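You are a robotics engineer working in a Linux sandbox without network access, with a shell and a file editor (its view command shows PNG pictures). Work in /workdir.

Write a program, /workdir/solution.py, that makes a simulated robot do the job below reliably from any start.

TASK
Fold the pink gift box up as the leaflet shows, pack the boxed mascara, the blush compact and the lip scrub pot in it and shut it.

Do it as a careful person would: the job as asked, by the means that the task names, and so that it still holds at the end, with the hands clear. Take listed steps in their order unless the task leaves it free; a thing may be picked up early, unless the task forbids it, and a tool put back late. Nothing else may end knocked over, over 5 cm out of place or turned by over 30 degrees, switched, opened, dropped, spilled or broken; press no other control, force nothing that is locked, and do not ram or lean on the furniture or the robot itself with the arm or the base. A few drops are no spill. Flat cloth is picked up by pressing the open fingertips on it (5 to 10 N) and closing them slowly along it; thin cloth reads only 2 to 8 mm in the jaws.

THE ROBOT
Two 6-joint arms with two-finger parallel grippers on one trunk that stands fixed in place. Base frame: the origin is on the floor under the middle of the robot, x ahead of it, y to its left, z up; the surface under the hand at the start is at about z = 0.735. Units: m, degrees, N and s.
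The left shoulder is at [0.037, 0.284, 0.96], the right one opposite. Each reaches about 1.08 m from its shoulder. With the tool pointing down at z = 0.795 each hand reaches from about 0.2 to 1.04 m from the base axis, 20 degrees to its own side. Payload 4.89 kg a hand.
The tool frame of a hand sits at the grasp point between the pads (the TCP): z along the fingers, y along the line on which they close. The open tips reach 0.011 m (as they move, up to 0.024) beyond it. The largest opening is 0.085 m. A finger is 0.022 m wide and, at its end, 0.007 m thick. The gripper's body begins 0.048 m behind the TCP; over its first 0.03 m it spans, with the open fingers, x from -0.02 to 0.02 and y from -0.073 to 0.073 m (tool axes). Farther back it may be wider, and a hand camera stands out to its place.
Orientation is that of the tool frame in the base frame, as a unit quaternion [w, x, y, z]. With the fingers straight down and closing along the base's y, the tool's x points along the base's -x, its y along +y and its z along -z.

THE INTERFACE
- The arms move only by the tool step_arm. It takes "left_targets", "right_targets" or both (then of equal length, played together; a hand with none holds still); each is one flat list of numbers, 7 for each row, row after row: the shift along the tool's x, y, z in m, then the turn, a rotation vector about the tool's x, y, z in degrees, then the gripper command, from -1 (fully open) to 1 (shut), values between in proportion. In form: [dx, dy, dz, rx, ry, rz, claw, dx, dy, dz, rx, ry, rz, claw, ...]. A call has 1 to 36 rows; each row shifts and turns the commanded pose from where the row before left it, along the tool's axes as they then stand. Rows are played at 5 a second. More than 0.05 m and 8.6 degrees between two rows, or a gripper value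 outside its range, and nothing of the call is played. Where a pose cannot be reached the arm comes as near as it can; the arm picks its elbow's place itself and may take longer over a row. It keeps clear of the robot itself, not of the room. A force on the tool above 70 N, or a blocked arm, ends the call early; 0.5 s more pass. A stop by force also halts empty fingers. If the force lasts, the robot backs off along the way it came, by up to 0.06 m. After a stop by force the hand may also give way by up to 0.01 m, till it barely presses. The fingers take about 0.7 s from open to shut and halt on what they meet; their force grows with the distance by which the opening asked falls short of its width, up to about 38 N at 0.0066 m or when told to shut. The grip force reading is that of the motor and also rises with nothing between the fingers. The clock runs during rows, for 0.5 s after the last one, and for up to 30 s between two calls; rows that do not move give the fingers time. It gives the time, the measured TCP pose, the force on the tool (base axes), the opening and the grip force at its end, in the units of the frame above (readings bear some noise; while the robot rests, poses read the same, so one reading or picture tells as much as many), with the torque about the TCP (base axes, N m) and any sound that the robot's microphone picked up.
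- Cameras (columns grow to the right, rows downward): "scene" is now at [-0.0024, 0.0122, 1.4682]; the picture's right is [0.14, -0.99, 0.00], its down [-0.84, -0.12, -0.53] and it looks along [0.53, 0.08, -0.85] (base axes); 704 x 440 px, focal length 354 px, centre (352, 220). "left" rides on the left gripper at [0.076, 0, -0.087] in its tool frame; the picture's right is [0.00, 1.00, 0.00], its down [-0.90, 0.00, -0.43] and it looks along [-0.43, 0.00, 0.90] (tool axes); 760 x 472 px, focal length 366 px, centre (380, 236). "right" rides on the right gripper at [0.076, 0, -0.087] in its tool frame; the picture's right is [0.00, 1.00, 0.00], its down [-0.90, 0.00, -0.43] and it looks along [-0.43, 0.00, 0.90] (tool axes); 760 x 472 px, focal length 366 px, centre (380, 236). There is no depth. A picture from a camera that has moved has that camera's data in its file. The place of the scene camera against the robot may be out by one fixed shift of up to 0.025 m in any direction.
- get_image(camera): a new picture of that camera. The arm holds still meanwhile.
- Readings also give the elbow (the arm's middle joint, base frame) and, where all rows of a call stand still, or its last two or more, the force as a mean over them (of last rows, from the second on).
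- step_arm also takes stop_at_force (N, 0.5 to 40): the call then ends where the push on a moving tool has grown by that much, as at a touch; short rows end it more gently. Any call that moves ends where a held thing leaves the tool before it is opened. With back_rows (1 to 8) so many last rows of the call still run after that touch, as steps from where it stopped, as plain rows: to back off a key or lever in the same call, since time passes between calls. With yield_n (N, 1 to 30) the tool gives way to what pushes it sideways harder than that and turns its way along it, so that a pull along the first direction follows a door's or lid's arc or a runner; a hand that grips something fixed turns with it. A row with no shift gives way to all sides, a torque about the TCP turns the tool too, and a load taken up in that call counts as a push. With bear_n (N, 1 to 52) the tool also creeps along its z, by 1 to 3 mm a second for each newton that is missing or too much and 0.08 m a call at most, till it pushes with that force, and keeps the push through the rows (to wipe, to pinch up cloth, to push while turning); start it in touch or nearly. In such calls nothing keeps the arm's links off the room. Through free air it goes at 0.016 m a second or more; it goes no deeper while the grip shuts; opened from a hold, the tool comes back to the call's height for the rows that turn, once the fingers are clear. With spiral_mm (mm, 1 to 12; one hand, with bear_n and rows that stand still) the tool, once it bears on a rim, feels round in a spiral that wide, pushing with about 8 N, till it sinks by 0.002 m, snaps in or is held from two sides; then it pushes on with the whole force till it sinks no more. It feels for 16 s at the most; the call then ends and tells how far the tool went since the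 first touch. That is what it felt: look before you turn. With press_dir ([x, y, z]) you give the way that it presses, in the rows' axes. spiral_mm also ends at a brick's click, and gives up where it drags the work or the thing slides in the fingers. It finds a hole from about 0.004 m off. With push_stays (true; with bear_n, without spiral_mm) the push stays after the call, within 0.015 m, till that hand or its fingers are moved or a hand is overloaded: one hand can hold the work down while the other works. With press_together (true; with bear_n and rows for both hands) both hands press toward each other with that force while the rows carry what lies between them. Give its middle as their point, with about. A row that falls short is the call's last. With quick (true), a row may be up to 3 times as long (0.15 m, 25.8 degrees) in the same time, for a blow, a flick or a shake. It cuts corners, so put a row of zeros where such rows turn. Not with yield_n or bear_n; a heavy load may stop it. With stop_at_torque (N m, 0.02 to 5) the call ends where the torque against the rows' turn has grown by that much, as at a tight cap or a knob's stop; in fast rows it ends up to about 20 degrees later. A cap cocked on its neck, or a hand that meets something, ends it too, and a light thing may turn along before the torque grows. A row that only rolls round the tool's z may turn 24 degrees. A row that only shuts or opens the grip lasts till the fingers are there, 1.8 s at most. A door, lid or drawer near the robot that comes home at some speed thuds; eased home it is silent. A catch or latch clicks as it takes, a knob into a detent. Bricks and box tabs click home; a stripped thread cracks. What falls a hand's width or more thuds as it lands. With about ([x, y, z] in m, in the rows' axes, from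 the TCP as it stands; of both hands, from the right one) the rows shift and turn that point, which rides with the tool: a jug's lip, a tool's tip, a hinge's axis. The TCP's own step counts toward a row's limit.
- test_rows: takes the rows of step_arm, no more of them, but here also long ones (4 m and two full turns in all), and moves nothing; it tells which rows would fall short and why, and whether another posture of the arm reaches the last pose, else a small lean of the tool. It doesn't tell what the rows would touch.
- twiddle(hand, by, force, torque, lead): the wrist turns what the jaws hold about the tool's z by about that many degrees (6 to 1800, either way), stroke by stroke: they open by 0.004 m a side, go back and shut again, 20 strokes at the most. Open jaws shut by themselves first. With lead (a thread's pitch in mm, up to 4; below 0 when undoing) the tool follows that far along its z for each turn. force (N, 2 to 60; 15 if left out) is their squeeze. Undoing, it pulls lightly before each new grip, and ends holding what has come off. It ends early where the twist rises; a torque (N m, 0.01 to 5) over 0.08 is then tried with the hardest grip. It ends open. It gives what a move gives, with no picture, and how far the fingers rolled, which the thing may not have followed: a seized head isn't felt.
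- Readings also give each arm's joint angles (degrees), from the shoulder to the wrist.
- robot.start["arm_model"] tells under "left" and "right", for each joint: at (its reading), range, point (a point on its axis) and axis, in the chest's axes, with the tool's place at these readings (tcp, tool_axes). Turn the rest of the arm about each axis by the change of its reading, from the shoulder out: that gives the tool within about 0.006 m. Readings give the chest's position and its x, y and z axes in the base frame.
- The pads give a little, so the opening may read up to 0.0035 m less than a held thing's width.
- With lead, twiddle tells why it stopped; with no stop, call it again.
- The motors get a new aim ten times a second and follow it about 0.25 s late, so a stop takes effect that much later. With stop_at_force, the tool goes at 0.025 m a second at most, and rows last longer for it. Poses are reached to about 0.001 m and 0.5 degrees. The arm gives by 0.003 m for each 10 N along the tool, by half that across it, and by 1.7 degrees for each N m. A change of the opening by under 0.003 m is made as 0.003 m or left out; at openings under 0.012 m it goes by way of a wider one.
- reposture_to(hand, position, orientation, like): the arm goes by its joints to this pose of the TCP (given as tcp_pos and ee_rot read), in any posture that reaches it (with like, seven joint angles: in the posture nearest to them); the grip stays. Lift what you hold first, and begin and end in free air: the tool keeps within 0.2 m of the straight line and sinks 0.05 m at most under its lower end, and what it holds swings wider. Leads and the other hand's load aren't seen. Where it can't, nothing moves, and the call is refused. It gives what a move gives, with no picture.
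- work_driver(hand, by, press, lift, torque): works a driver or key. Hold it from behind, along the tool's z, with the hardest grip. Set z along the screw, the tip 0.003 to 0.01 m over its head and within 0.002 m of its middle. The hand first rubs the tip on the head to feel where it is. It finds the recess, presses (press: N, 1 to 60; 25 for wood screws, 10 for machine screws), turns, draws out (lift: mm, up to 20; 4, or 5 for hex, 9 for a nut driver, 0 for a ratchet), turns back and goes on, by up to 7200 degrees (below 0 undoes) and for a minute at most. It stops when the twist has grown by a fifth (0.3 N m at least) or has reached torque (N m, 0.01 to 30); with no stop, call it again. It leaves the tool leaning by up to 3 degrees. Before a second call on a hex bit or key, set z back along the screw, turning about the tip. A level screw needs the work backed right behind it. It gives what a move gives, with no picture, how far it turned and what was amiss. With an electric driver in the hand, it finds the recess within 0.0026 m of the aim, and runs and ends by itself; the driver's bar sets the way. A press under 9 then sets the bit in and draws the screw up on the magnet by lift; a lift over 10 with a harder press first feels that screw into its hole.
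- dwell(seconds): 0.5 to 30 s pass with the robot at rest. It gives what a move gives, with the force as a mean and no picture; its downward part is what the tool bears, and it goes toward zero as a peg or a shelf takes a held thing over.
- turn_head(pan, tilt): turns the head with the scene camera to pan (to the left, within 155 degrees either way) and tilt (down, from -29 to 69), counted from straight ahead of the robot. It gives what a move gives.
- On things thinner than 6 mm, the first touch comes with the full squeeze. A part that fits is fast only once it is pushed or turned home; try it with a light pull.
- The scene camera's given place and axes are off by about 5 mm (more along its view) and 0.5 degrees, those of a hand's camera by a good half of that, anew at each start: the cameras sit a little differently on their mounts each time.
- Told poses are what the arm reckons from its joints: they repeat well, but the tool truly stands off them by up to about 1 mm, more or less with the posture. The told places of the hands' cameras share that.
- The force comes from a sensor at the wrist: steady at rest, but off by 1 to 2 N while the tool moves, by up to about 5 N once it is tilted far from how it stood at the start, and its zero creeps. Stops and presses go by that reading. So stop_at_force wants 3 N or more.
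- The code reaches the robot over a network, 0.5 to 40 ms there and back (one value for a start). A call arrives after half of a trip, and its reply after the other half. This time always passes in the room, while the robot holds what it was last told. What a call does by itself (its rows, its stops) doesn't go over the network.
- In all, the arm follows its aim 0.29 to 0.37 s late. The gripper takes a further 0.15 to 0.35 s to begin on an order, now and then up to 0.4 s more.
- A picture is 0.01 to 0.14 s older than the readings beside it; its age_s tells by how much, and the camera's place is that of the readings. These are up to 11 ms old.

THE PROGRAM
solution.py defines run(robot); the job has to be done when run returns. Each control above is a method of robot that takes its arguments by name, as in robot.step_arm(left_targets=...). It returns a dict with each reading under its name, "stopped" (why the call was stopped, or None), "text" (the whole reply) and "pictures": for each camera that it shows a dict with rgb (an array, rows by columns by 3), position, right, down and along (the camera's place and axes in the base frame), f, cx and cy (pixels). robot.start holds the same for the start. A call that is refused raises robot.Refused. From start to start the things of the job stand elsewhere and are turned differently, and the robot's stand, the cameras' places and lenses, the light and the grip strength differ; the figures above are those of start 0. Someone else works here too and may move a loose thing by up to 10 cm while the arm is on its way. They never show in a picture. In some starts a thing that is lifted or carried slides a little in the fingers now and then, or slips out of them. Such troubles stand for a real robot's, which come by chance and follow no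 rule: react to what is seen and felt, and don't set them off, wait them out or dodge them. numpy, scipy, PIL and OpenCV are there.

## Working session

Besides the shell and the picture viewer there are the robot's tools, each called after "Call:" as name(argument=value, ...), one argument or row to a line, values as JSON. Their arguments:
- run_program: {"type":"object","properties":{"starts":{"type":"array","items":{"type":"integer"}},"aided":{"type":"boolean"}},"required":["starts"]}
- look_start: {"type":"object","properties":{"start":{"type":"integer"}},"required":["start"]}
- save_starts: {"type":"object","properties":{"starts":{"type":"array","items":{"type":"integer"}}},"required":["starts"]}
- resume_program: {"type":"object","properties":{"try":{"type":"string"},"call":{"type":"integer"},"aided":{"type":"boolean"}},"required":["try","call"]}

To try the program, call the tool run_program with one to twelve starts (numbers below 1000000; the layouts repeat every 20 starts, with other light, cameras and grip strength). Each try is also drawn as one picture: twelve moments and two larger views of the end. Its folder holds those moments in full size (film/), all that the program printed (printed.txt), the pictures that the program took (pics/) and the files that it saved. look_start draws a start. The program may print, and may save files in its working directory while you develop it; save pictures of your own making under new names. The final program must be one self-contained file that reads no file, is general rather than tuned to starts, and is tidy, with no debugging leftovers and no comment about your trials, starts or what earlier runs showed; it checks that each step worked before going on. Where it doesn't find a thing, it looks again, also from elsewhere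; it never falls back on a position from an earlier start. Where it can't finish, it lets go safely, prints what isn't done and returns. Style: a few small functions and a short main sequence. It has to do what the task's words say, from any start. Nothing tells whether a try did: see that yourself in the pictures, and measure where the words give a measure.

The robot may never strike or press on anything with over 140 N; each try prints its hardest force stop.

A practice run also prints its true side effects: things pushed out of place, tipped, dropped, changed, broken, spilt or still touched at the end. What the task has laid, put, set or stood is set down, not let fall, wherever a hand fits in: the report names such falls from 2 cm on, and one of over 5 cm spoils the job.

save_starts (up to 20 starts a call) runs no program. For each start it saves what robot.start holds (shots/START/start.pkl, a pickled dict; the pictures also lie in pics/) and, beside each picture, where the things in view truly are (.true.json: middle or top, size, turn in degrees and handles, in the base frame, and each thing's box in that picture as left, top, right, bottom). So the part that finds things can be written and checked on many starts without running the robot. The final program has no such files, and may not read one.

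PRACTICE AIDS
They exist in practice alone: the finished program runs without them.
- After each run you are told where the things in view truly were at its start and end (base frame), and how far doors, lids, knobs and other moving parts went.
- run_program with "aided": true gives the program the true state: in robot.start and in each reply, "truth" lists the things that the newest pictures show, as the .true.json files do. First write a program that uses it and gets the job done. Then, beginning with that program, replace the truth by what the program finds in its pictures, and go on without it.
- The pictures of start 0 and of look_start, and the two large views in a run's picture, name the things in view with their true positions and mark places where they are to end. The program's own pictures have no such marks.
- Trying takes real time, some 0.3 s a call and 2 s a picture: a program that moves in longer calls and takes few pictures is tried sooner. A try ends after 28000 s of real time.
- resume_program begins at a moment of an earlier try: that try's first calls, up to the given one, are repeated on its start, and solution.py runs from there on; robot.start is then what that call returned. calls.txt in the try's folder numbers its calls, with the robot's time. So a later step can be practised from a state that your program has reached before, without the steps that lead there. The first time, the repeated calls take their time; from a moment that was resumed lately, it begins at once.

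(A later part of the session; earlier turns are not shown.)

```bash
cd /workdir; cat src/a_geometry.py src/b_seeing.py
```

```text
"""Fold the pink gift box, pack the three cosmetics in it and shut it.

Units are metres, degrees and newtons. In the box's frame x runs to its right side, y to its lid
and z up from the table.
"""
import re
from collections import namedtuple
from contextlib import suppress

import cv2
import numpy as np
from scipy.ndimage import map_coordinates
from scipy.optimize import least_squares
from scipy.spatial.transform import Rotation

TABLE = 0.735
CARD = 0.003
X, Y, Z = np.eye(3)


class Trouble(Exception):
    """A step did not go as it should."""


class Slipped(Trouble):
    """What the fingers held has left them."""


# ---------------------------------------------------------------- geometry

def vec(*values):
    return np.array(values, float)


def cos_sin(angle):
    return np.cos(np.radians(angle)), np.sin(np.radians(angle))


def swing(start, toward, angle):
    """The unit vector that lies by angle from start toward a second, perpendicular one."""
    c, s = cos_sin(angle)
    return c * start + s * toward


def rotation(axis, angle):
    return Rotation.from_rotvec(np.radians(angle) * axis).as_matrix()


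def wrap(angle, period=360):
    return (angle + period / 2) % period - period / 2


class Frame:
    """A place and heading on the table."""

    def __init__(self, x=0.0, y=0.0, yaw=0.0):
        self.put(x, y, yaw)

    def put(self, x, y, yaw):
        self.pose, self.origin, self.axes = vec(x, y, wrap(yaw)), vec(x, y, TABLE), rotation(Z, yaw)

    def world(self, points):
        return np.asarray(points, float) @ self.axes.T + self.origin

    def local(self, points):
        return (np.asarray(points, float) - self.origin) @ self.axes


ROOM = Frame()


# ---------------------------------------------------------------- the blank

Panel = namedtuple("Panel", "parent hinge out length outline")


def panel(parent, hinge, out, outline):
    """A panel of the flat blank: a point on its crease, the way to its free edge and its corners."""
    hinge, outline = vec(*hinge, 0), np.pad(outline, ((0, 0), (0, 1)))
    return Panel(parent, hinge, out, np.max((outline - hinge) @ out), outline)


def band(half_width, y0, y1, end_half_width=None):
    end = end_half_width or half_width
    return [(-half_width, y0), (half_width, y0), (end, y1), (-end, y1)]


def flank(name, s):
    """The side, ears and lid wing at one end of the box."""
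    def ear(end):
        y0, y1 = np.sign(end) * vec(0.0633, abs(end) - 0.02)
        return panel(f"{name} side", (s * 0.109, y0), np.sign(end) * Y,
                     vec((0.0865, y0), (0.1317, y0), (0.1317, y1), (0.1215, end), (0.0865, end)) * (s, 1))
    side = vec((0.084, -0.0633), (0.1335, -0.0633), (0.1335, 0.0633), (0.084, 0.0633))
    wing = vec((0.0793, 0.1205), (0.095, 0.128), (0.1095, 0.1435), (0.1208, 0.168), (0.1208, 0.2173), (0.0793, 0.2314))
    tab = vec((0.029, -0.171), (0.062, -0.171), (0.06, -0.1735), (0.031, -0.1735))
    return {f"{name} side": panel("base", (s * 0.084, 0), s * X, side * (s, 1)),
            f"{name} front ear": ear(-0.1243),
            f"{name} back ear": ear(0.1196),
            f"{name} wing": panel("lid", (s * 0.0793, 0.19), s * X, wing * (s, 1)),
            f"{name} tab": panel("inner wall", (0, -0.171), -Y, tab * (s, 1))}


PANELS = {
    "base": panel(None, (0, 0), Y, band(0.084, -0.0666, 0.0666)),
    "front wall": panel("base", (0, -0.0666), -Y, band(0.0855, -0.0666, -0.1156)),
    "wall top": panel("front wall", (0, -0.1156), -Y, band(0.0808, -0.1156, -0.1225)),
    "inner wall": panel("wall top", (0, -0.1225), -Y, band(0.0808, -0.1225, -0.171, 0.0795)),
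    "back wall": panel("base", (0, 0.0666), Y, band(0.0855, 0.0666, 0.1155)),
    "lid": panel("back wall", (0, 0.1155), Y, band(0.0793, 0.1155, 0.239)),
    "flap": panel("lid", (0, 0.239), Y, band(0.0747, 0.239, 0.2792, 0.0637)),
    **flank("left", -1),
    **flank("right", 1),
}


SIZES = [len(part.outline) for part in PANELS.values()]
FIRST = np.cumsum([0] + SIZES[:-1])
OWNER = np.repeat(np.arange(len(PANELS)), SIZES)
NEXT = np.concatenate([first + np.roll(np.arange(size), -1) for first, size in zip(FIRST, SIZES)])


def cut_edges(name):
    """Which edges of a panel are cut card and not a crease."""
    outline = PANELS[name].outline
    creases = [part for other, part in PANELS.items() if name in (other, part.parent)]
    on_crease = np.array([abs((outline - part.hinge) @ part.out) < 1e-4 for part in creases])
    return ~np.any(on_crease & np.roll(on_crease, -1, axis=1), axis=0)


CUT = np.concatenate([cut_edges(name) for name in PANELS])


class Box(Frame):
    """What is known of the box: its place, the angle of each crease and which of them can spring."""

    def __init__(self, x, y, yaw, angles=None):
        super().__init__(x, y, yaw)
        self.angles, self.loose = dict(angles or dict.fromkeys(PANELS, 0.0)), set()

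    def expect(self, angles, loose=True):
        self.angles.update(angles)
        self.loose = self.loose | set(angles) if loose else self.loose - set(angles)

    def corners(self, eye, face=1):
        """The corners of all panels, each on the face that it turns to the eye (-1: away from it)."""
        placed, corners = {None: (self.axes, self.world(Z * CARD / 2))}, []
        for name, part in PANELS.items():
            axes, shift = placed[part.parent]
            folded = axes @ rotation(np.cross(part.out, Z), self.angles[name])
            shift = shift + (axes - folded) @ part.hinge
            placed[name] = folded, shift
            lift = Z * face * np.sign((eye - shift) @ folded[:, 2]) * CARD / 2
            corners.append((part.outline + lift) @ folded.T + shift)
        return np.concatenate(corners)

    def rim(self):
        """Points along all edges, in the box's frame."""
        corners = self.local(self.corners(self.world(Z)))
        return np.concatenate(np.linspace(corners, corners[NEXT], 6))


# ---------------------------------------------------------------- seeing

class Camera:
    """What is learnt about a hand's camera: its mount's error and the colour it gives the table."""

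    def __init__(self):
        self.mount, self.table_colour = np.zeros(6), None


class View:
    """One picture, with its colours counted from the table's."""

    def __init__(self, picture, camera):
        self.camera, self.focus, self.centre = camera, picture["f"], vec(picture["cx"], picture["cy"]) - 0.5
        self.told_eye = vec(*picture["position"])
        self.told_axes = np.column_stack([picture["right"], picture["down"], picture["along"]])
        rgb = cv2.GaussianBlur(picture["rgb"].astype(np.float32), (0, 0), 0.8) + 2
        if camera.table_colour is None:
            lit = rgb[rgb[..., 1] > 0.7 * np.median(rgb[..., 1])]
            camera.table_colour = np.median(lit / lit[:, 1:2], axis=0)
        red, green, blue = np.moveaxis(rgb / camera.table_colour, -1, 0)
        exposure = np.percentile(green, 75)
        self.light, self.pink = (red + green + blue) / 3 / exposure, (red + blue - 2 * green) / exposure
        self.red, self.blue = np.log(red / green), np.log(blue / green)
        rows, columns = np.indices(green.shape)
        self.past_fingers = rows < self.centre[1] + 0.08 * self.focus + 0.7 * abs(columns - self.centre[0])

    def place(self):
        mount = self.camera.mount
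        return self.told_eye + self.told_axes @ mount[:3], self.told_axes @ rotation(mount[3:], 1)

    def pixels(self, points):
        eye, axes = self.place()
        seen = (points - eye) @ axes
        return self.centre + self.focus * seen[..., :2] / np.maximum(seen[..., 2:], 1e-6)

    def rays(self, pixels):
        return np.concatenate([(pixels - self.centre) / self.focus, np.ones_like(pixels[..., :1])], axis=-1)

    def sample(self, layer, pixels):
        return map_coordinates(layer, [pixels[..., 1], pixels[..., 0]], order=1, cval=np.nan)

    def lines(self, box):
        """The panels' edges as lines in the picture, positive on the panel's side."""
        eye, axes = self.place()
        corners = (box.corners(eye) - eye) @ axes
        lines = np.cross(corners, corners[NEXT])
        inward = np.sum(lines * np.add.reduceat(corners, FIRST)[OWNER], axis=1)
        return lines * (np.sign(inward) / np.hypot(lines[:, 0], lines[:, 1]))[:, None]

    def depths(self, box, pixels):
        """How far away the nearest panel lies at each pixel; inf where there is none."""
        eye, axes = self.place()
        corners, rays = (box.corners(eye) - eye) @ axes, self.rays(pixels)
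        normals = np.cross(corners[FIRST + 1] - corners[FIRST], corners[FIRST + 2] - corners[FIRST])
        within = np.minimum.reduceat(rays @ self.lines(box).T, FIRST, axis=-1) > 0
        return np.where(within, np.sum(normals * corners[FIRST], axis=1) / (rays @ normals.T), np.inf).min(axis=-1)


def outline_points(view, box):
    """Where the pink should end, against the room or a white cut edge: edge, pixel and outward direction."""
    eye, axes = view.place()
    front, back = box.corners(eye), box.corners(eye, -1)
    counts = np.ceil(np.linalg.norm(front[NEXT] - front, axis=1) / 0.003).astype(int)
    edge = np.repeat(np.arange(len(front)), counts)
    share = np.concatenate([(np.arange(n) + 0.5) / n for n in counts])[:, None]
    point, behind = (ends[edge] * (1 - share) + ends[NEXT[edge]] * share for ends in (front, back))
    pixel, out, depth = view.pixels(point), -view.lines(box)[edge, :2], (point - eye) @ axes[:, 2]
    inner, *outer = view.depths(box, np.array([pixel + gap * out for gap in (-3, 1, 4, 8)]))
    white = CUT[edge] & (np.sum((view.pixels(behind) - pixel) * out, axis=1) > 2.5) & (outer[0] > depth + 0.002)
    keep = np.isfinite(view.sample(view.pink, pixel)) & (abs(inner - depth) < 0.02)
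    keep &= white | np.all(np.isinf(outer), axis=0)
    return edge[keep], pixel[keep], out[keep]


def pink_edges(view, pixel, out, reach):
    """How far along out, within reach pixels, the pink ends at each point; nan where it does not."""
    steps = np.arange(-reach - 2, reach + 3)
    profile = view.sample(view.pink, pixel[:, None] + steps[:, None] * out[:, None])
    drop = np.nan_to_num(profile[:, :-2] - profile[:, 2:])
    best = np.argmax(drop[:, 1:-1] * np.exp(-(steps[2:-2] / reach) ** 2 / 2), axis=1) + 1
    before, peak, after = (drop[np.arange(len(best)), best + k] for k in (-1, 0, 1))
    offset = steps[best + 1] + (after - before) / np.maximum(2 * (2 * peak - before - after), 1e-6)
    return np.where((peak > 0.06) & (peak >= before) & (peak >= after), offset, np.nan)


def fit_box(box, views, camera=None):
    """Fit the box's place, the loose creases and, if given, a camera's mount to the pink outline."""
    loose = sorted(box.loose)
    start = np.r_[box.pose, [box.angles[name] for name in loose], camera.mount if camera else []]
    spread = np.r_[0.01, 0.01, 3, [6] * len(loose), [0.004] * 3 + [0.5] * 3 if camera else []]

    def adopt(change):
        values = start + change * spread
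        box.put(*values[:3])
        box.angles.update(zip(loose, values[3:]))
        if camera:
            camera.mount = values[-6:]

    def misses(change, matches):
        adopt(change)
        off = np.concatenate([view.focus * np.sum(view.lines(box)[edge] * rays, axis=1)
                              for view, edge, rays in matches])
        return np.r_[np.sign(off) * np.sqrt(np.log1p((6 * off / reach) ** 2)), 2 * change]

    change = np.zeros(len(start))
    for reach in (24, 12, 6, 4):
        matches = []
        for view in views:
            edge, pixel, out = outline_points(view, box)
            offset = pink_edges(view, pixel, out, reach)
            found = np.isfinite(offset)
            matches.append((view, edge[found], view.rays((pixel + offset[:, None] * out)[found])))
        change = least_squares(misses, change, args=(matches,), xtol=1e-3, max_nfev=12).x
        adopt(change)


def confirmed(view, box, reach=3):
    """For the expected outline points that no finger hides: their panel, and whether the picture agrees."""
    edge, pixel, out = outline_points(view, box)
    inner = pixel - 5 * out
    shown = (view.sample(view.light, inner) > 0.3) | (view.sample(view.pink, inner) > 0.1)
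    shown &= view.sample(view.past_fingers, pixel) > 0
    return OWNER[edge[shown]], abs(pink_edges(view, pixel[shown], out[shown], 2 * reach)) < reach


def agreement(view, box):
    agrees = confirmed(view, box)[1]
    return agrees.sum() / max(len(agrees), 40)


def scan_angle(box, view, name):
    """Set a crease to the angle at which the picture confirms most of its panel's outline."""
    expected, family = box.angles[name], [name in (other, part.parent) for other, part in PANELS.items()]

    def support(angle):
        box.angles[name] = angle
        owner, agrees = confirmed(view, box, 5)
        return np.sum((agrees - 0.3)[np.array(family)[owner]]) - 0.08 * abs(angle - expected)
    box.angles[name] = max(np.arange(-40, 121, 4.0), key=support)


CELL = 0.002
PLAN = np.stack(np.meshgrid(np.arange(0.1, 0.8, CELL), np.arange(-0.6, 0.7, CELL), [TABLE], indexing="ij"), -1)[:, :, 0]


def from_above(views, evidence, height=0.0):
    """A plan of the table at a height, with the views' mean evidence; nan where none of them sees it."""
    layers = np.array([view.sample(np.where(view.past_fingers, evidence(view), np.nan), view.pixels(PLAN + Z * height))
                       for view in views])
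    seen = np.isfinite(layers).sum(axis=0)
    return np.nansum(layers, axis=0) / np.where(seen, seen, np.nan)


def best_match(plan, kernels, radius, yaws, allowed=True):
    """The frame in which the weakest of the kernels answers best, and that answer."""
    steps = np.arange(-int(radius / CELL), int(radius / CELL) + 1) * CELL
    offsets = np.stack(np.meshgrid(steps, steps, [0], indexing="ij"), -1)[:, :, 0]
    plan, found = np.nan_to_num(plan).astype(np.float32), []
    for yaw in yaws:
        answer = np.min([cv2.filter2D(plan, -1, kernel.astype(np.float32), borderType=cv2.BORDER_CONSTANT)
                         for kernel in kernels(offsets @ rotation(Z, yaw))], axis=0)
        answer = np.where(allowed, cv2.GaussianBlur(answer, (0, 0), 1.5), -np.inf)
        peak = np.unravel_index(np.argmax(answer), answer.shape)
        found.append((answer[peak], *PLAN[peak][:2], yaw))
    score, *place = max(found)
    return Frame(*place), score


def outside(points, half, corner=0.0):
    """How far points lie outside a rectangle of half-sizes half with rounded corners."""
    beyond = abs(points[..., :2]) - half + corner
    return np.linalg.norm(np.maximum(beyond, 0), axis=-1) + np.minimum(beyond.max(axis=-1), 0) - corner


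def patch(half, corner, rim, sides=(X, -X, Y, -Y)):
    """Kernels that compare a shape's inside with the rim round each of its sides."""
    def kernels(points):
        distance, beyond = outside(points, half, corner), abs(points[..., :2]) - half
        inside, ring = distance < 0, (distance > 0.002) & (distance < rim)
        parts = [ring & (points @ side > 0) & (beyond @ abs(side[:2]) >= beyond.max(axis=-1)) for side in sides]
        return [inside / inside.sum() - part / part.sum() for part in parts]
    return kernels, np.hypot(*half) + rim


def pinkness(view):
    return np.where(view.pink > 0.2 * np.maximum(view.light, 0.3), 1.0, np.where(view.light > 0.35, -1.0, 0.0))


def paleness(view):
    return np.where((view.blue - view.red < 0.35) & (view.light > 0.4), np.clip(view.blue - view.red, -0.1, 0.2), 0)


def search_box(box, view, yaws):
    """Put the box where its shape covers the most pink and the least table; tell the share that it covers."""
    steps = np.arange(-0.3, 0.3, CELL)
    grid = np.stack(np.meshgrid(steps, steps, [0], indexing="ij"), -1)[:, :, 0]
    shape = np.isfinite(view.depths(box, view.pixels(box.world(grid)))).astype(float)

    def kernels(points):
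        cells = np.moveaxis((points[..., :2] - steps[0]) / CELL, -1, 0)
        return [map_coordinates(shape / shape.sum(), cells, order=0)]
    place, score = best_match(from_above([view], pinkness), kernels, 0.3, yaws)
    box.put(*place.pose)
    return score


class Surroundings:
    """What the box and the fingers have to keep clear of: the tray, the leaflet and the table's near edge."""

    def __init__(self, views):
        self.tray, tray = best_match(from_above(views, paleness, 0.014), *patch(TRAY, 0.015, 0.02), range(0, 180, 3))
        foot, leaflet = best_match(from_above(views, paleness), *patch(vec(0.02, LEAFLET[1]), 0, 0.03, [-X]),
                                   range(-40, 41, 2), outside(self.tray.local(PLAN), TRAY) > 0.02)
        if min(tray, leaflet) < 0.03:
            raise Trouble("the tray or the leaflet was not found")
        self.leaflet = Frame(*foot.world(X * (LEAFLET[0] - 0.02))[:2], foot.pose[2])
        dark = from_above(views, lambda view: view.light < 0.45)[:, abs(PLAN[0, :, 1] - 0.15) < 0.25]
        floor = np.sum(dark > 0.5, axis=1) > np.sum(dark <= 0.5, axis=1)
        self.edge = PLAN[floor & (PLAN[:, 0, 0] < 0.4), 0, 0].max(initial=0.1)

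    def clearance(self, points):
        return np.minimum(outside(self.tray.local(points), TRAY), outside(self.leaflet.local(points), LEAFLET))


TRAY, LEAFLET = vec(0.125, 0.08), vec(0.097, 0.21)


def navy(view):
    return np.clip((view.blue - view.red - 0.22) / 0.15, 0, 1)


def orange(view):
    return np.clip((view.red - 2 * view.blue - 0.1) / 0.2, 0, 1)


def white(view):
    cool = view.blue - view.red
    return np.clip(np.minimum(cool, 0.25) * np.minimum(view.light, 1.4) * (view.light > 0.6) * (cool < 0.32) - 0.1, 0, 1) * 8


Item = namedtuple("Item", "name half corner height colour goal heading")

ITEMS = (Item("boxed mascara", vec(0.052, 0.01), 0, 0.020, navy, (0, 0.038), 180),
         Item("blush compact", vec(0.027, 0.027), 0.027, 0.019, orange, (-0.025, -0.013), 270),
         Item("lip scrub pot", vec(0.0205, 0.0205), 0.0205, 0.021, white, (0.038, -0.01), 180))


def find_item(item, view, allowed):
    """Where the view shows the item, or None."""
    plan = from_above([view], item.colour, 0.004 + 0.8 * item.height)
    allowed = allowed & (cv2.erode(np.isfinite(plan).astype(np.uint8), np.ones((23, 23))) > 0)
    yaws = [0] if item.corner else range(0, 180, 3)
    place, score = best_match(plan, *patch(item.half, item.corner, 0.012), yaws, allowed)
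    return place if score > 0.3 else None
```

```bash
cd /workdir; cat src/c_hand.py src/d_job.py
```

```text
# ---------------------------------------------------------------- the hands

Stop = namedtuple("Stop", "tip axes opening", defaults=(None, 0.0))


def attitude(camera, *leans):
    """Fingers down with the camera toward a heading, then the wrist leant by (heading, angle) pairs."""
    axes = rotation(Z, camera) @ np.diag([1.0, -1, -1])
    for heading, angle in leans:
        axes = rotation(swing(Y, -X, heading), angle) @ axes
    return axes


UPRIGHT, FROM_FRONT, FROM_BACK = attitude(180), attitude(-90, (-90, 22)), attitude(90, (90, 22))


def tip_depth(opening):
    """How far the fingertips reach beyond the TCP."""
    return np.sqrt(0.0575 ** 2 - (opening / 2 - 0.0057) ** 2) - 0.0337


def girth(axes, direction):
    """How far the shut fingertips stand out from their middle in a direction."""
    return abs(direction @ axes[:, :2]) @ vec(0.011, 0.0065)


def claw(opening):
    return float(np.clip(1 - 2 * opening / 0.085, -1, 1))


class Hand:
    """One arm, steered by the middle of its fingertips."""

    def __init__(self, robot, name):
        self.robot, self.name, self.camera, self.reading = robot, name, Camera(), robot.start
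        self.opening, self.pressing, self.heard = min(self.read("gripper_width"), 0.085), False, ""
        self.sync()

    def read(self, what):
        return np.array(self.reading[f"{self.name}_{what}"])

    def measured(self):
        axes = Rotation.from_quat(np.roll(self.read("ee_rot"), -1)).as_matrix()
        return self.read("tcp_pos") + axes[:, 2] * tip_depth(self.opening), axes

    def sync(self):
        self.tip, self.axes = self.measured()

    def where(self, frame):
        return frame.local(self.measured()[0])

    def force(self, frame):
        return self.read("contact_force") @ frame.axes

    def rows(self, frame, stops, step, turn):
        """The rows that lead through the stops, and the tip, axes and opening that they end in."""
        rows, tip, axes, opening = [], self.tip, self.axes, self.opening
        for stop in stops:
            shift, widen = frame.world(stop.tip) - tip, stop.opening - opening
            spin = np.zeros(3) if stop.axes is None else Rotation.from_matrix(axes.T @ frame.axes @ stop.axes).as_rotvec(True)
            count = int(np.ceil(max(1, np.linalg.norm(shift) / step, np.linalg.norm(spin) / turn, abs(widen) / 0.025)))
            for _ in range(count):
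                tcp, old_axes = tip - axes[:, 2] * tip_depth(opening), axes
                tip, axes, opening = tip + shift / count, axes @ rotation(spin / count, 1), opening + widen / count
                rows.append([*(tip - axes[:, 2] * tip_depth(opening) - tcp) @ old_axes, *spin / count, claw(opening)])
        return rows, (tip, axes, opening)

    def play(self, rows, **options):
        """Play rows; tell whether they ended at a touch that was asked for."""
        for first in range(0, len(rows), 36):
            targets = {f"{self.name}_targets": np.ravel(rows[first:first + 36]).tolist()}
            if self.take(self.robot.step_arm(**targets, **options)):
                return True
        return False

    def take(self, reply):
        self.reading, why = reply, reply["stopped"]
        self.heard += " ".join(re.findall("heard: (.*)", reply["text"]))
        if why or "out of reach" in reply["text"]:
            self.sync()
            if not why or "as much as was asked" not in why:
                raise (Slipped if why and "left the tool" in why else Trouble)(why or "a pose is out of reach")
        return bool(why)

    def move(self, frame, *stops, step=0.035, turn=8, **options):
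        rows, (self.tip, self.axes, self.opening) = self.rows(frame, stops, step, turn)
        return self.play(rows, **options)

    def shift(self, frame, by, **options):
        return self.move(frame, Stop(frame.local(self.tip) + by, None, self.opening), **options)

    def wait(self, seconds):
        self.reading = self.robot.dwell(seconds=seconds)

    def press(self, frame, direction, force, shifts=np.zeros((6, 3))):
        """Push in a direction with a force that stays, while shifting by the given steps."""
        into_tool = frame.axes.T @ self.axes
        rows = [[*shift @ into_tool, 0, 0, 0, claw(self.opening)] for shift in shifts]
        self.pressing = True
        self.play(rows, bear_n=force, press_dir=(direction @ into_tool).tolist(), push_stays=True)
        self.tip = self.measured()[0]

    def back_off(self, frame, by, step=0.008):
        """Leave what is being pressed and take the bearings anew in free air."""
        self.shift(frame, by, step=step)
        self.pressing = False
        self.sync()

    def rise(self, height=0.11):
        if self.pressing:
            self.back_off(ROOM, 0.022 * Z)
        if self.tip[2] < TABLE + height - 0.002:
            self.shift(ROOM, (TABLE + height - self.tip[2]) * Z)

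    def view(self):
        self.wait(0.5)
        self.sync()
        return View(self.robot.get_image(camera=self.name)["pictures"][self.name], self.camera)


def in_reach(frame, paths):
    """Whether the hands can follow their paths together; the first stop of each only leads there."""
    rows = {hand: hand.rows(frame, path, 10, 360)[0] for hand, path in paths.items()}
    count = max(map(len, rows.values()))
    targets = {f"{hand.name}_targets": np.ravel(own + [[0] * 6 + own[-1][6:]] * (count - len(own))).tolist()
               for hand, own in rows.items()}
    text = next(iter(paths)).robot.test_rows(**targets)["text"]
    return all(number == "1" for number in re.findall(r"row (\d+):", text))


# ---------------------------------------------------------------- finding, placing and holding the box

SLIDE_LEFT, SLIDE_RIGHT = Stop(vec(0, 0.14, CARD), FROM_BACK), Stop(vec(0, -0.005, CARD), FROM_FRONT)


def above(stop, height=0.11):
    return stop._replace(tip=vec(*stop.tip[:2], height))


class Job:
    """The two hands, the box and what stands round it."""

    def __init__(self, robot):
        self.robot, self.left, self.right = robot, Hand(robot, "left"), Hand(robot, "right")
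        self.box, self.around, self.places = Box(0.45, 0.2, 0), None, {}

    def other(self, hand):
        return self.right if hand is self.left else self.left

    def park(self, hand):
        hand.rise(0.16)
        aside = 0.32 if hand is self.left else -0.32
        hand.move(ROOM, Stop(vec(0.43, self.box.pose[1] + aside, 0.24), UPRIGHT))

    def look(self, hand, stop, unsure=None):
        """Update the box from a picture; where it is not as expected, search for it from higher up."""
        hand.move(self.box, stop)
        view = hand.view()
        for _ in range(3):
            known = Box(*self.box.pose, self.box.angles)
            if unsure:
                scan_angle(self.box, view, unsure)
            fit_box(self.box, [view])
            if agreement(view, self.box) > 0.6:
                return
            self.box.put(*known.pose)
            self.box.angles = known.angles
            hand.rise(0.25)
            view = hand.view()
            search_box(self.box, view, self.box.pose[2] + np.arange(-45, 46, 5))
        raise Trouble("the box is not to be seen as it should be")

    def shortfall(self, frame, rim, tips):
        """By how much the card or the fingertips would come too near to other things or the table's edge."""
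        rim, tips = frame.world(rim), frame.world(tips)
        return max(0, 0.02 - self.around.clearance(rim).min(), 0.04 - self.around.clearance(tips).min(),
                   self.around.edge + 0.025 - tips[:, 0].min())

    def room_for(self, paths, yaw=0.0, ways=1):
        """The nearest place for the box at which the hands can follow their paths, or None if it lies well."""
        box, rim = self.box, self.box.rim()
        tips = [stop.tip for path in paths.values() for stop in path if stop.tip[2] < 0.06]

        def reachable(x, y, yaw, spare):
            return in_reach(Frame(x - spare, y + spare, yaw), paths)

        def lack(place):
            turn = wrap(place[2] - box.pose[2])
            steps = np.linspace([*place[:2], box.pose[2] + turn], box.pose, ways, endpoint=False)
            return max(self.shortfall(Frame(*step), rim, tips) for step in steps)
        if abs(wrap(box.pose[2] - yaw)) < 6 and lack(box.pose) < 0.006 and reachable(*box.pose, 0.004):
            return None
        places = [(x, y, yaw) for x in np.arange(0.33, 0.6, 0.01) for y in np.arange(-0.06, 0.34, 0.02)]
        lacks, too_near = {place: lack(place) for place in places}, {}
        for place in sorted(places, key=lambda place: np.hypot(*(place - box.pose)[:2]) + 15 * lacks[place]):
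            if lacks[place] < 0.02 and place[0] > too_near.get(place[1], 0):
                if reachable(*place, 0.008):
                    return Frame(*place)
                too_near[place[1]] = place[0]
        raise Trouble("there is no room to work on the box")

    def hold(self, hand, grip, force):
        hand.rise()
        hand.move(self.box, above(grip), above(grip, grip.tip[2] + 0.009))
        hand.press(self.box, -Z, force)

    def slide(self, goal):
        """Press on the card with both hands and slide it to the goal."""
        box, turn = self.box, wrap(goal.pose[2] - self.box.pose[2])
        grips = dict(zip((self.left, self.right), slide_grips(box, goal)))
        for hand in grips:
            hand.rise()
        for hand, grip in grips.items():
            self.hold(hand, grip, 8)
        count = int(max(np.hypot(*(goal.pose - box.pose)[:2]) / 0.006, abs(turn) / 2.5)) + 1
        frames = [Frame(*pose) for pose in np.linspace(box.pose, [*goal.pose[:2], box.pose[2] + turn], count + 1)[1:]]
        targets = {}
        for hand in grips:
            tip, axes = box.local(hand.tip), box.axes.T @ hand.axes
            stops = [Stop(ROOM.local(frame.world(tip)), frame.axes @ axes) for frame in frames]
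            targets[hand], (hand.tip, hand.axes, _) = hand.rows(ROOM, stops, 1, 90)
        for first in range(0, count, 36):
            reply = self.robot.step_arm(bear_n=8, **{f"{hand.name}_targets": np.ravel(rows[first:first + 36]).tolist()
                                                     for hand, rows in targets.items()})
            for hand in grips:
                hand.take(reply)
        box.put(*goal.pose)
        for hand in grips:
            hand.rise()

    def secure(self, holder, grip, path, force=35):
        """Have the box held at the grip, at a place where the other hand can follow the path, and seen by it."""
        worker = self.other(holder)
        for _ in range(5):
            held = holder.pressing and np.linalg.norm(holder.where(self.box) - grip.tip) < 0.012
            if not held:
                holder.rise()
                holder.move(self.box, above(grip))
            self.look(worker, path[0])
            goal = self.room_for({holder: [above(grip), grip], worker: path})
            if goal:
                self.slide(goal)
            elif held and np.linalg.norm(holder.where(self.box) - grip.tip) < 0.012:
                return
            else:
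                self.hold(holder, grip, force)
        raise Trouble("the box could not be held in place")


def slide_grips(box, goal):
    """Where the left and right hand press on the card, so that they lie side by side half way to the goal."""
    across = rotation(Z, -box.pose[2] - wrap(goal.pose[2] - box.pose[2]) / 2)
    middle = (SLIDE_LEFT.tip + SLIDE_RIGHT.tip) / 2
    return [Stop(middle + across @ (grip.tip - middle), across @ grip.axes) for grip in (SLIDE_LEFT, SLIDE_RIGHT)]


def survey(job):
    """Find the blank, learn each camera's mount from it and map what stands round it."""
    hands, views = (job.left, job.right), []
    for hand, y in zip(hands, (0.28, -0.22)):
        hand.move(ROOM, Stop(vec(0.41, hand.tip[1], hand.tip[2] - TABLE)), Stop(vec(0.41, y, 0.42), UPRIGHT))
    overviews = {hand: hand.view() for hand in hands}
    view = overviews[job.left]
    for y in (0.1, 0.45, None):
        job.box.put(0.45, view.place()[0][1], 0)
        if search_box(job.box, view, range(0, 360, 5)) > 0.6:
            break
        if y is None:
            raise Trouble("the flat box was not found")
        job.left.move(ROOM, Stop(vec(0.41, y, 0.42)))
        view = overviews[job.left] = job.left.view()
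    fit_box(job.box, [view])
    for hand in hands:
        job.park(job.other(hand))
        views += calibrate(job, hand)
    job.around = Surroundings(views + list(overviews.values()))
    job.places = {item.name: job.around.tray for item in ITEMS}


def calibrate(job, hand):
    """Look at the flat blank from several sides and fit the camera's mount to all of these views."""
    for _ in range(3):
        centre, views = Frame(min(job.box.pose[0], 0.46), job.box.pose[1]), []
        for x, y, z, heading in ((0, -0.1, 0.22, 180), (0, -0.03, 0.19, 270), (0, 0.05, 0.13, 180), (0, 0.03, 0.19, 90), (0, 0, 0.26, 180)):
            hand.move(centre, Stop(vec(x, y, z), attitude(heading)))
            views.append(hand.view())
        fit_box(job.box, views, hand.camera)
        if min(agreement(view, job.box) for view in views) > 0.75:
            return views
        hand.camera.mount = np.zeros(6)
        search_box(job.box, views[-1], job.box.pose[2] + np.arange(-45, 46, 5))
    raise Trouble("the pictures of the flat box do not agree")


def turn_blank(job):
    """Turn the blank in steps until its lid lies to the left."""
    for _ in range(8):
        yaw = job.box.pose[2]
        if abs(yaw) < 20:
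            return
        yaw -= np.clip(yaw, -38, 38)
        grips = slide_grips(job.box, Frame(0, 0, yaw))
        job.slide(job.room_for({hand: [above(grip), grip] for hand, grip in zip((job.left, job.right), grips)}, yaw, 4))
        job.park(job.left)
        job.look(job.right, Stop(vec(0, 0.03, 0.24), job.box.axes.T @ UPRIGHT))
    raise Trouble("the blank could not be turned")
```

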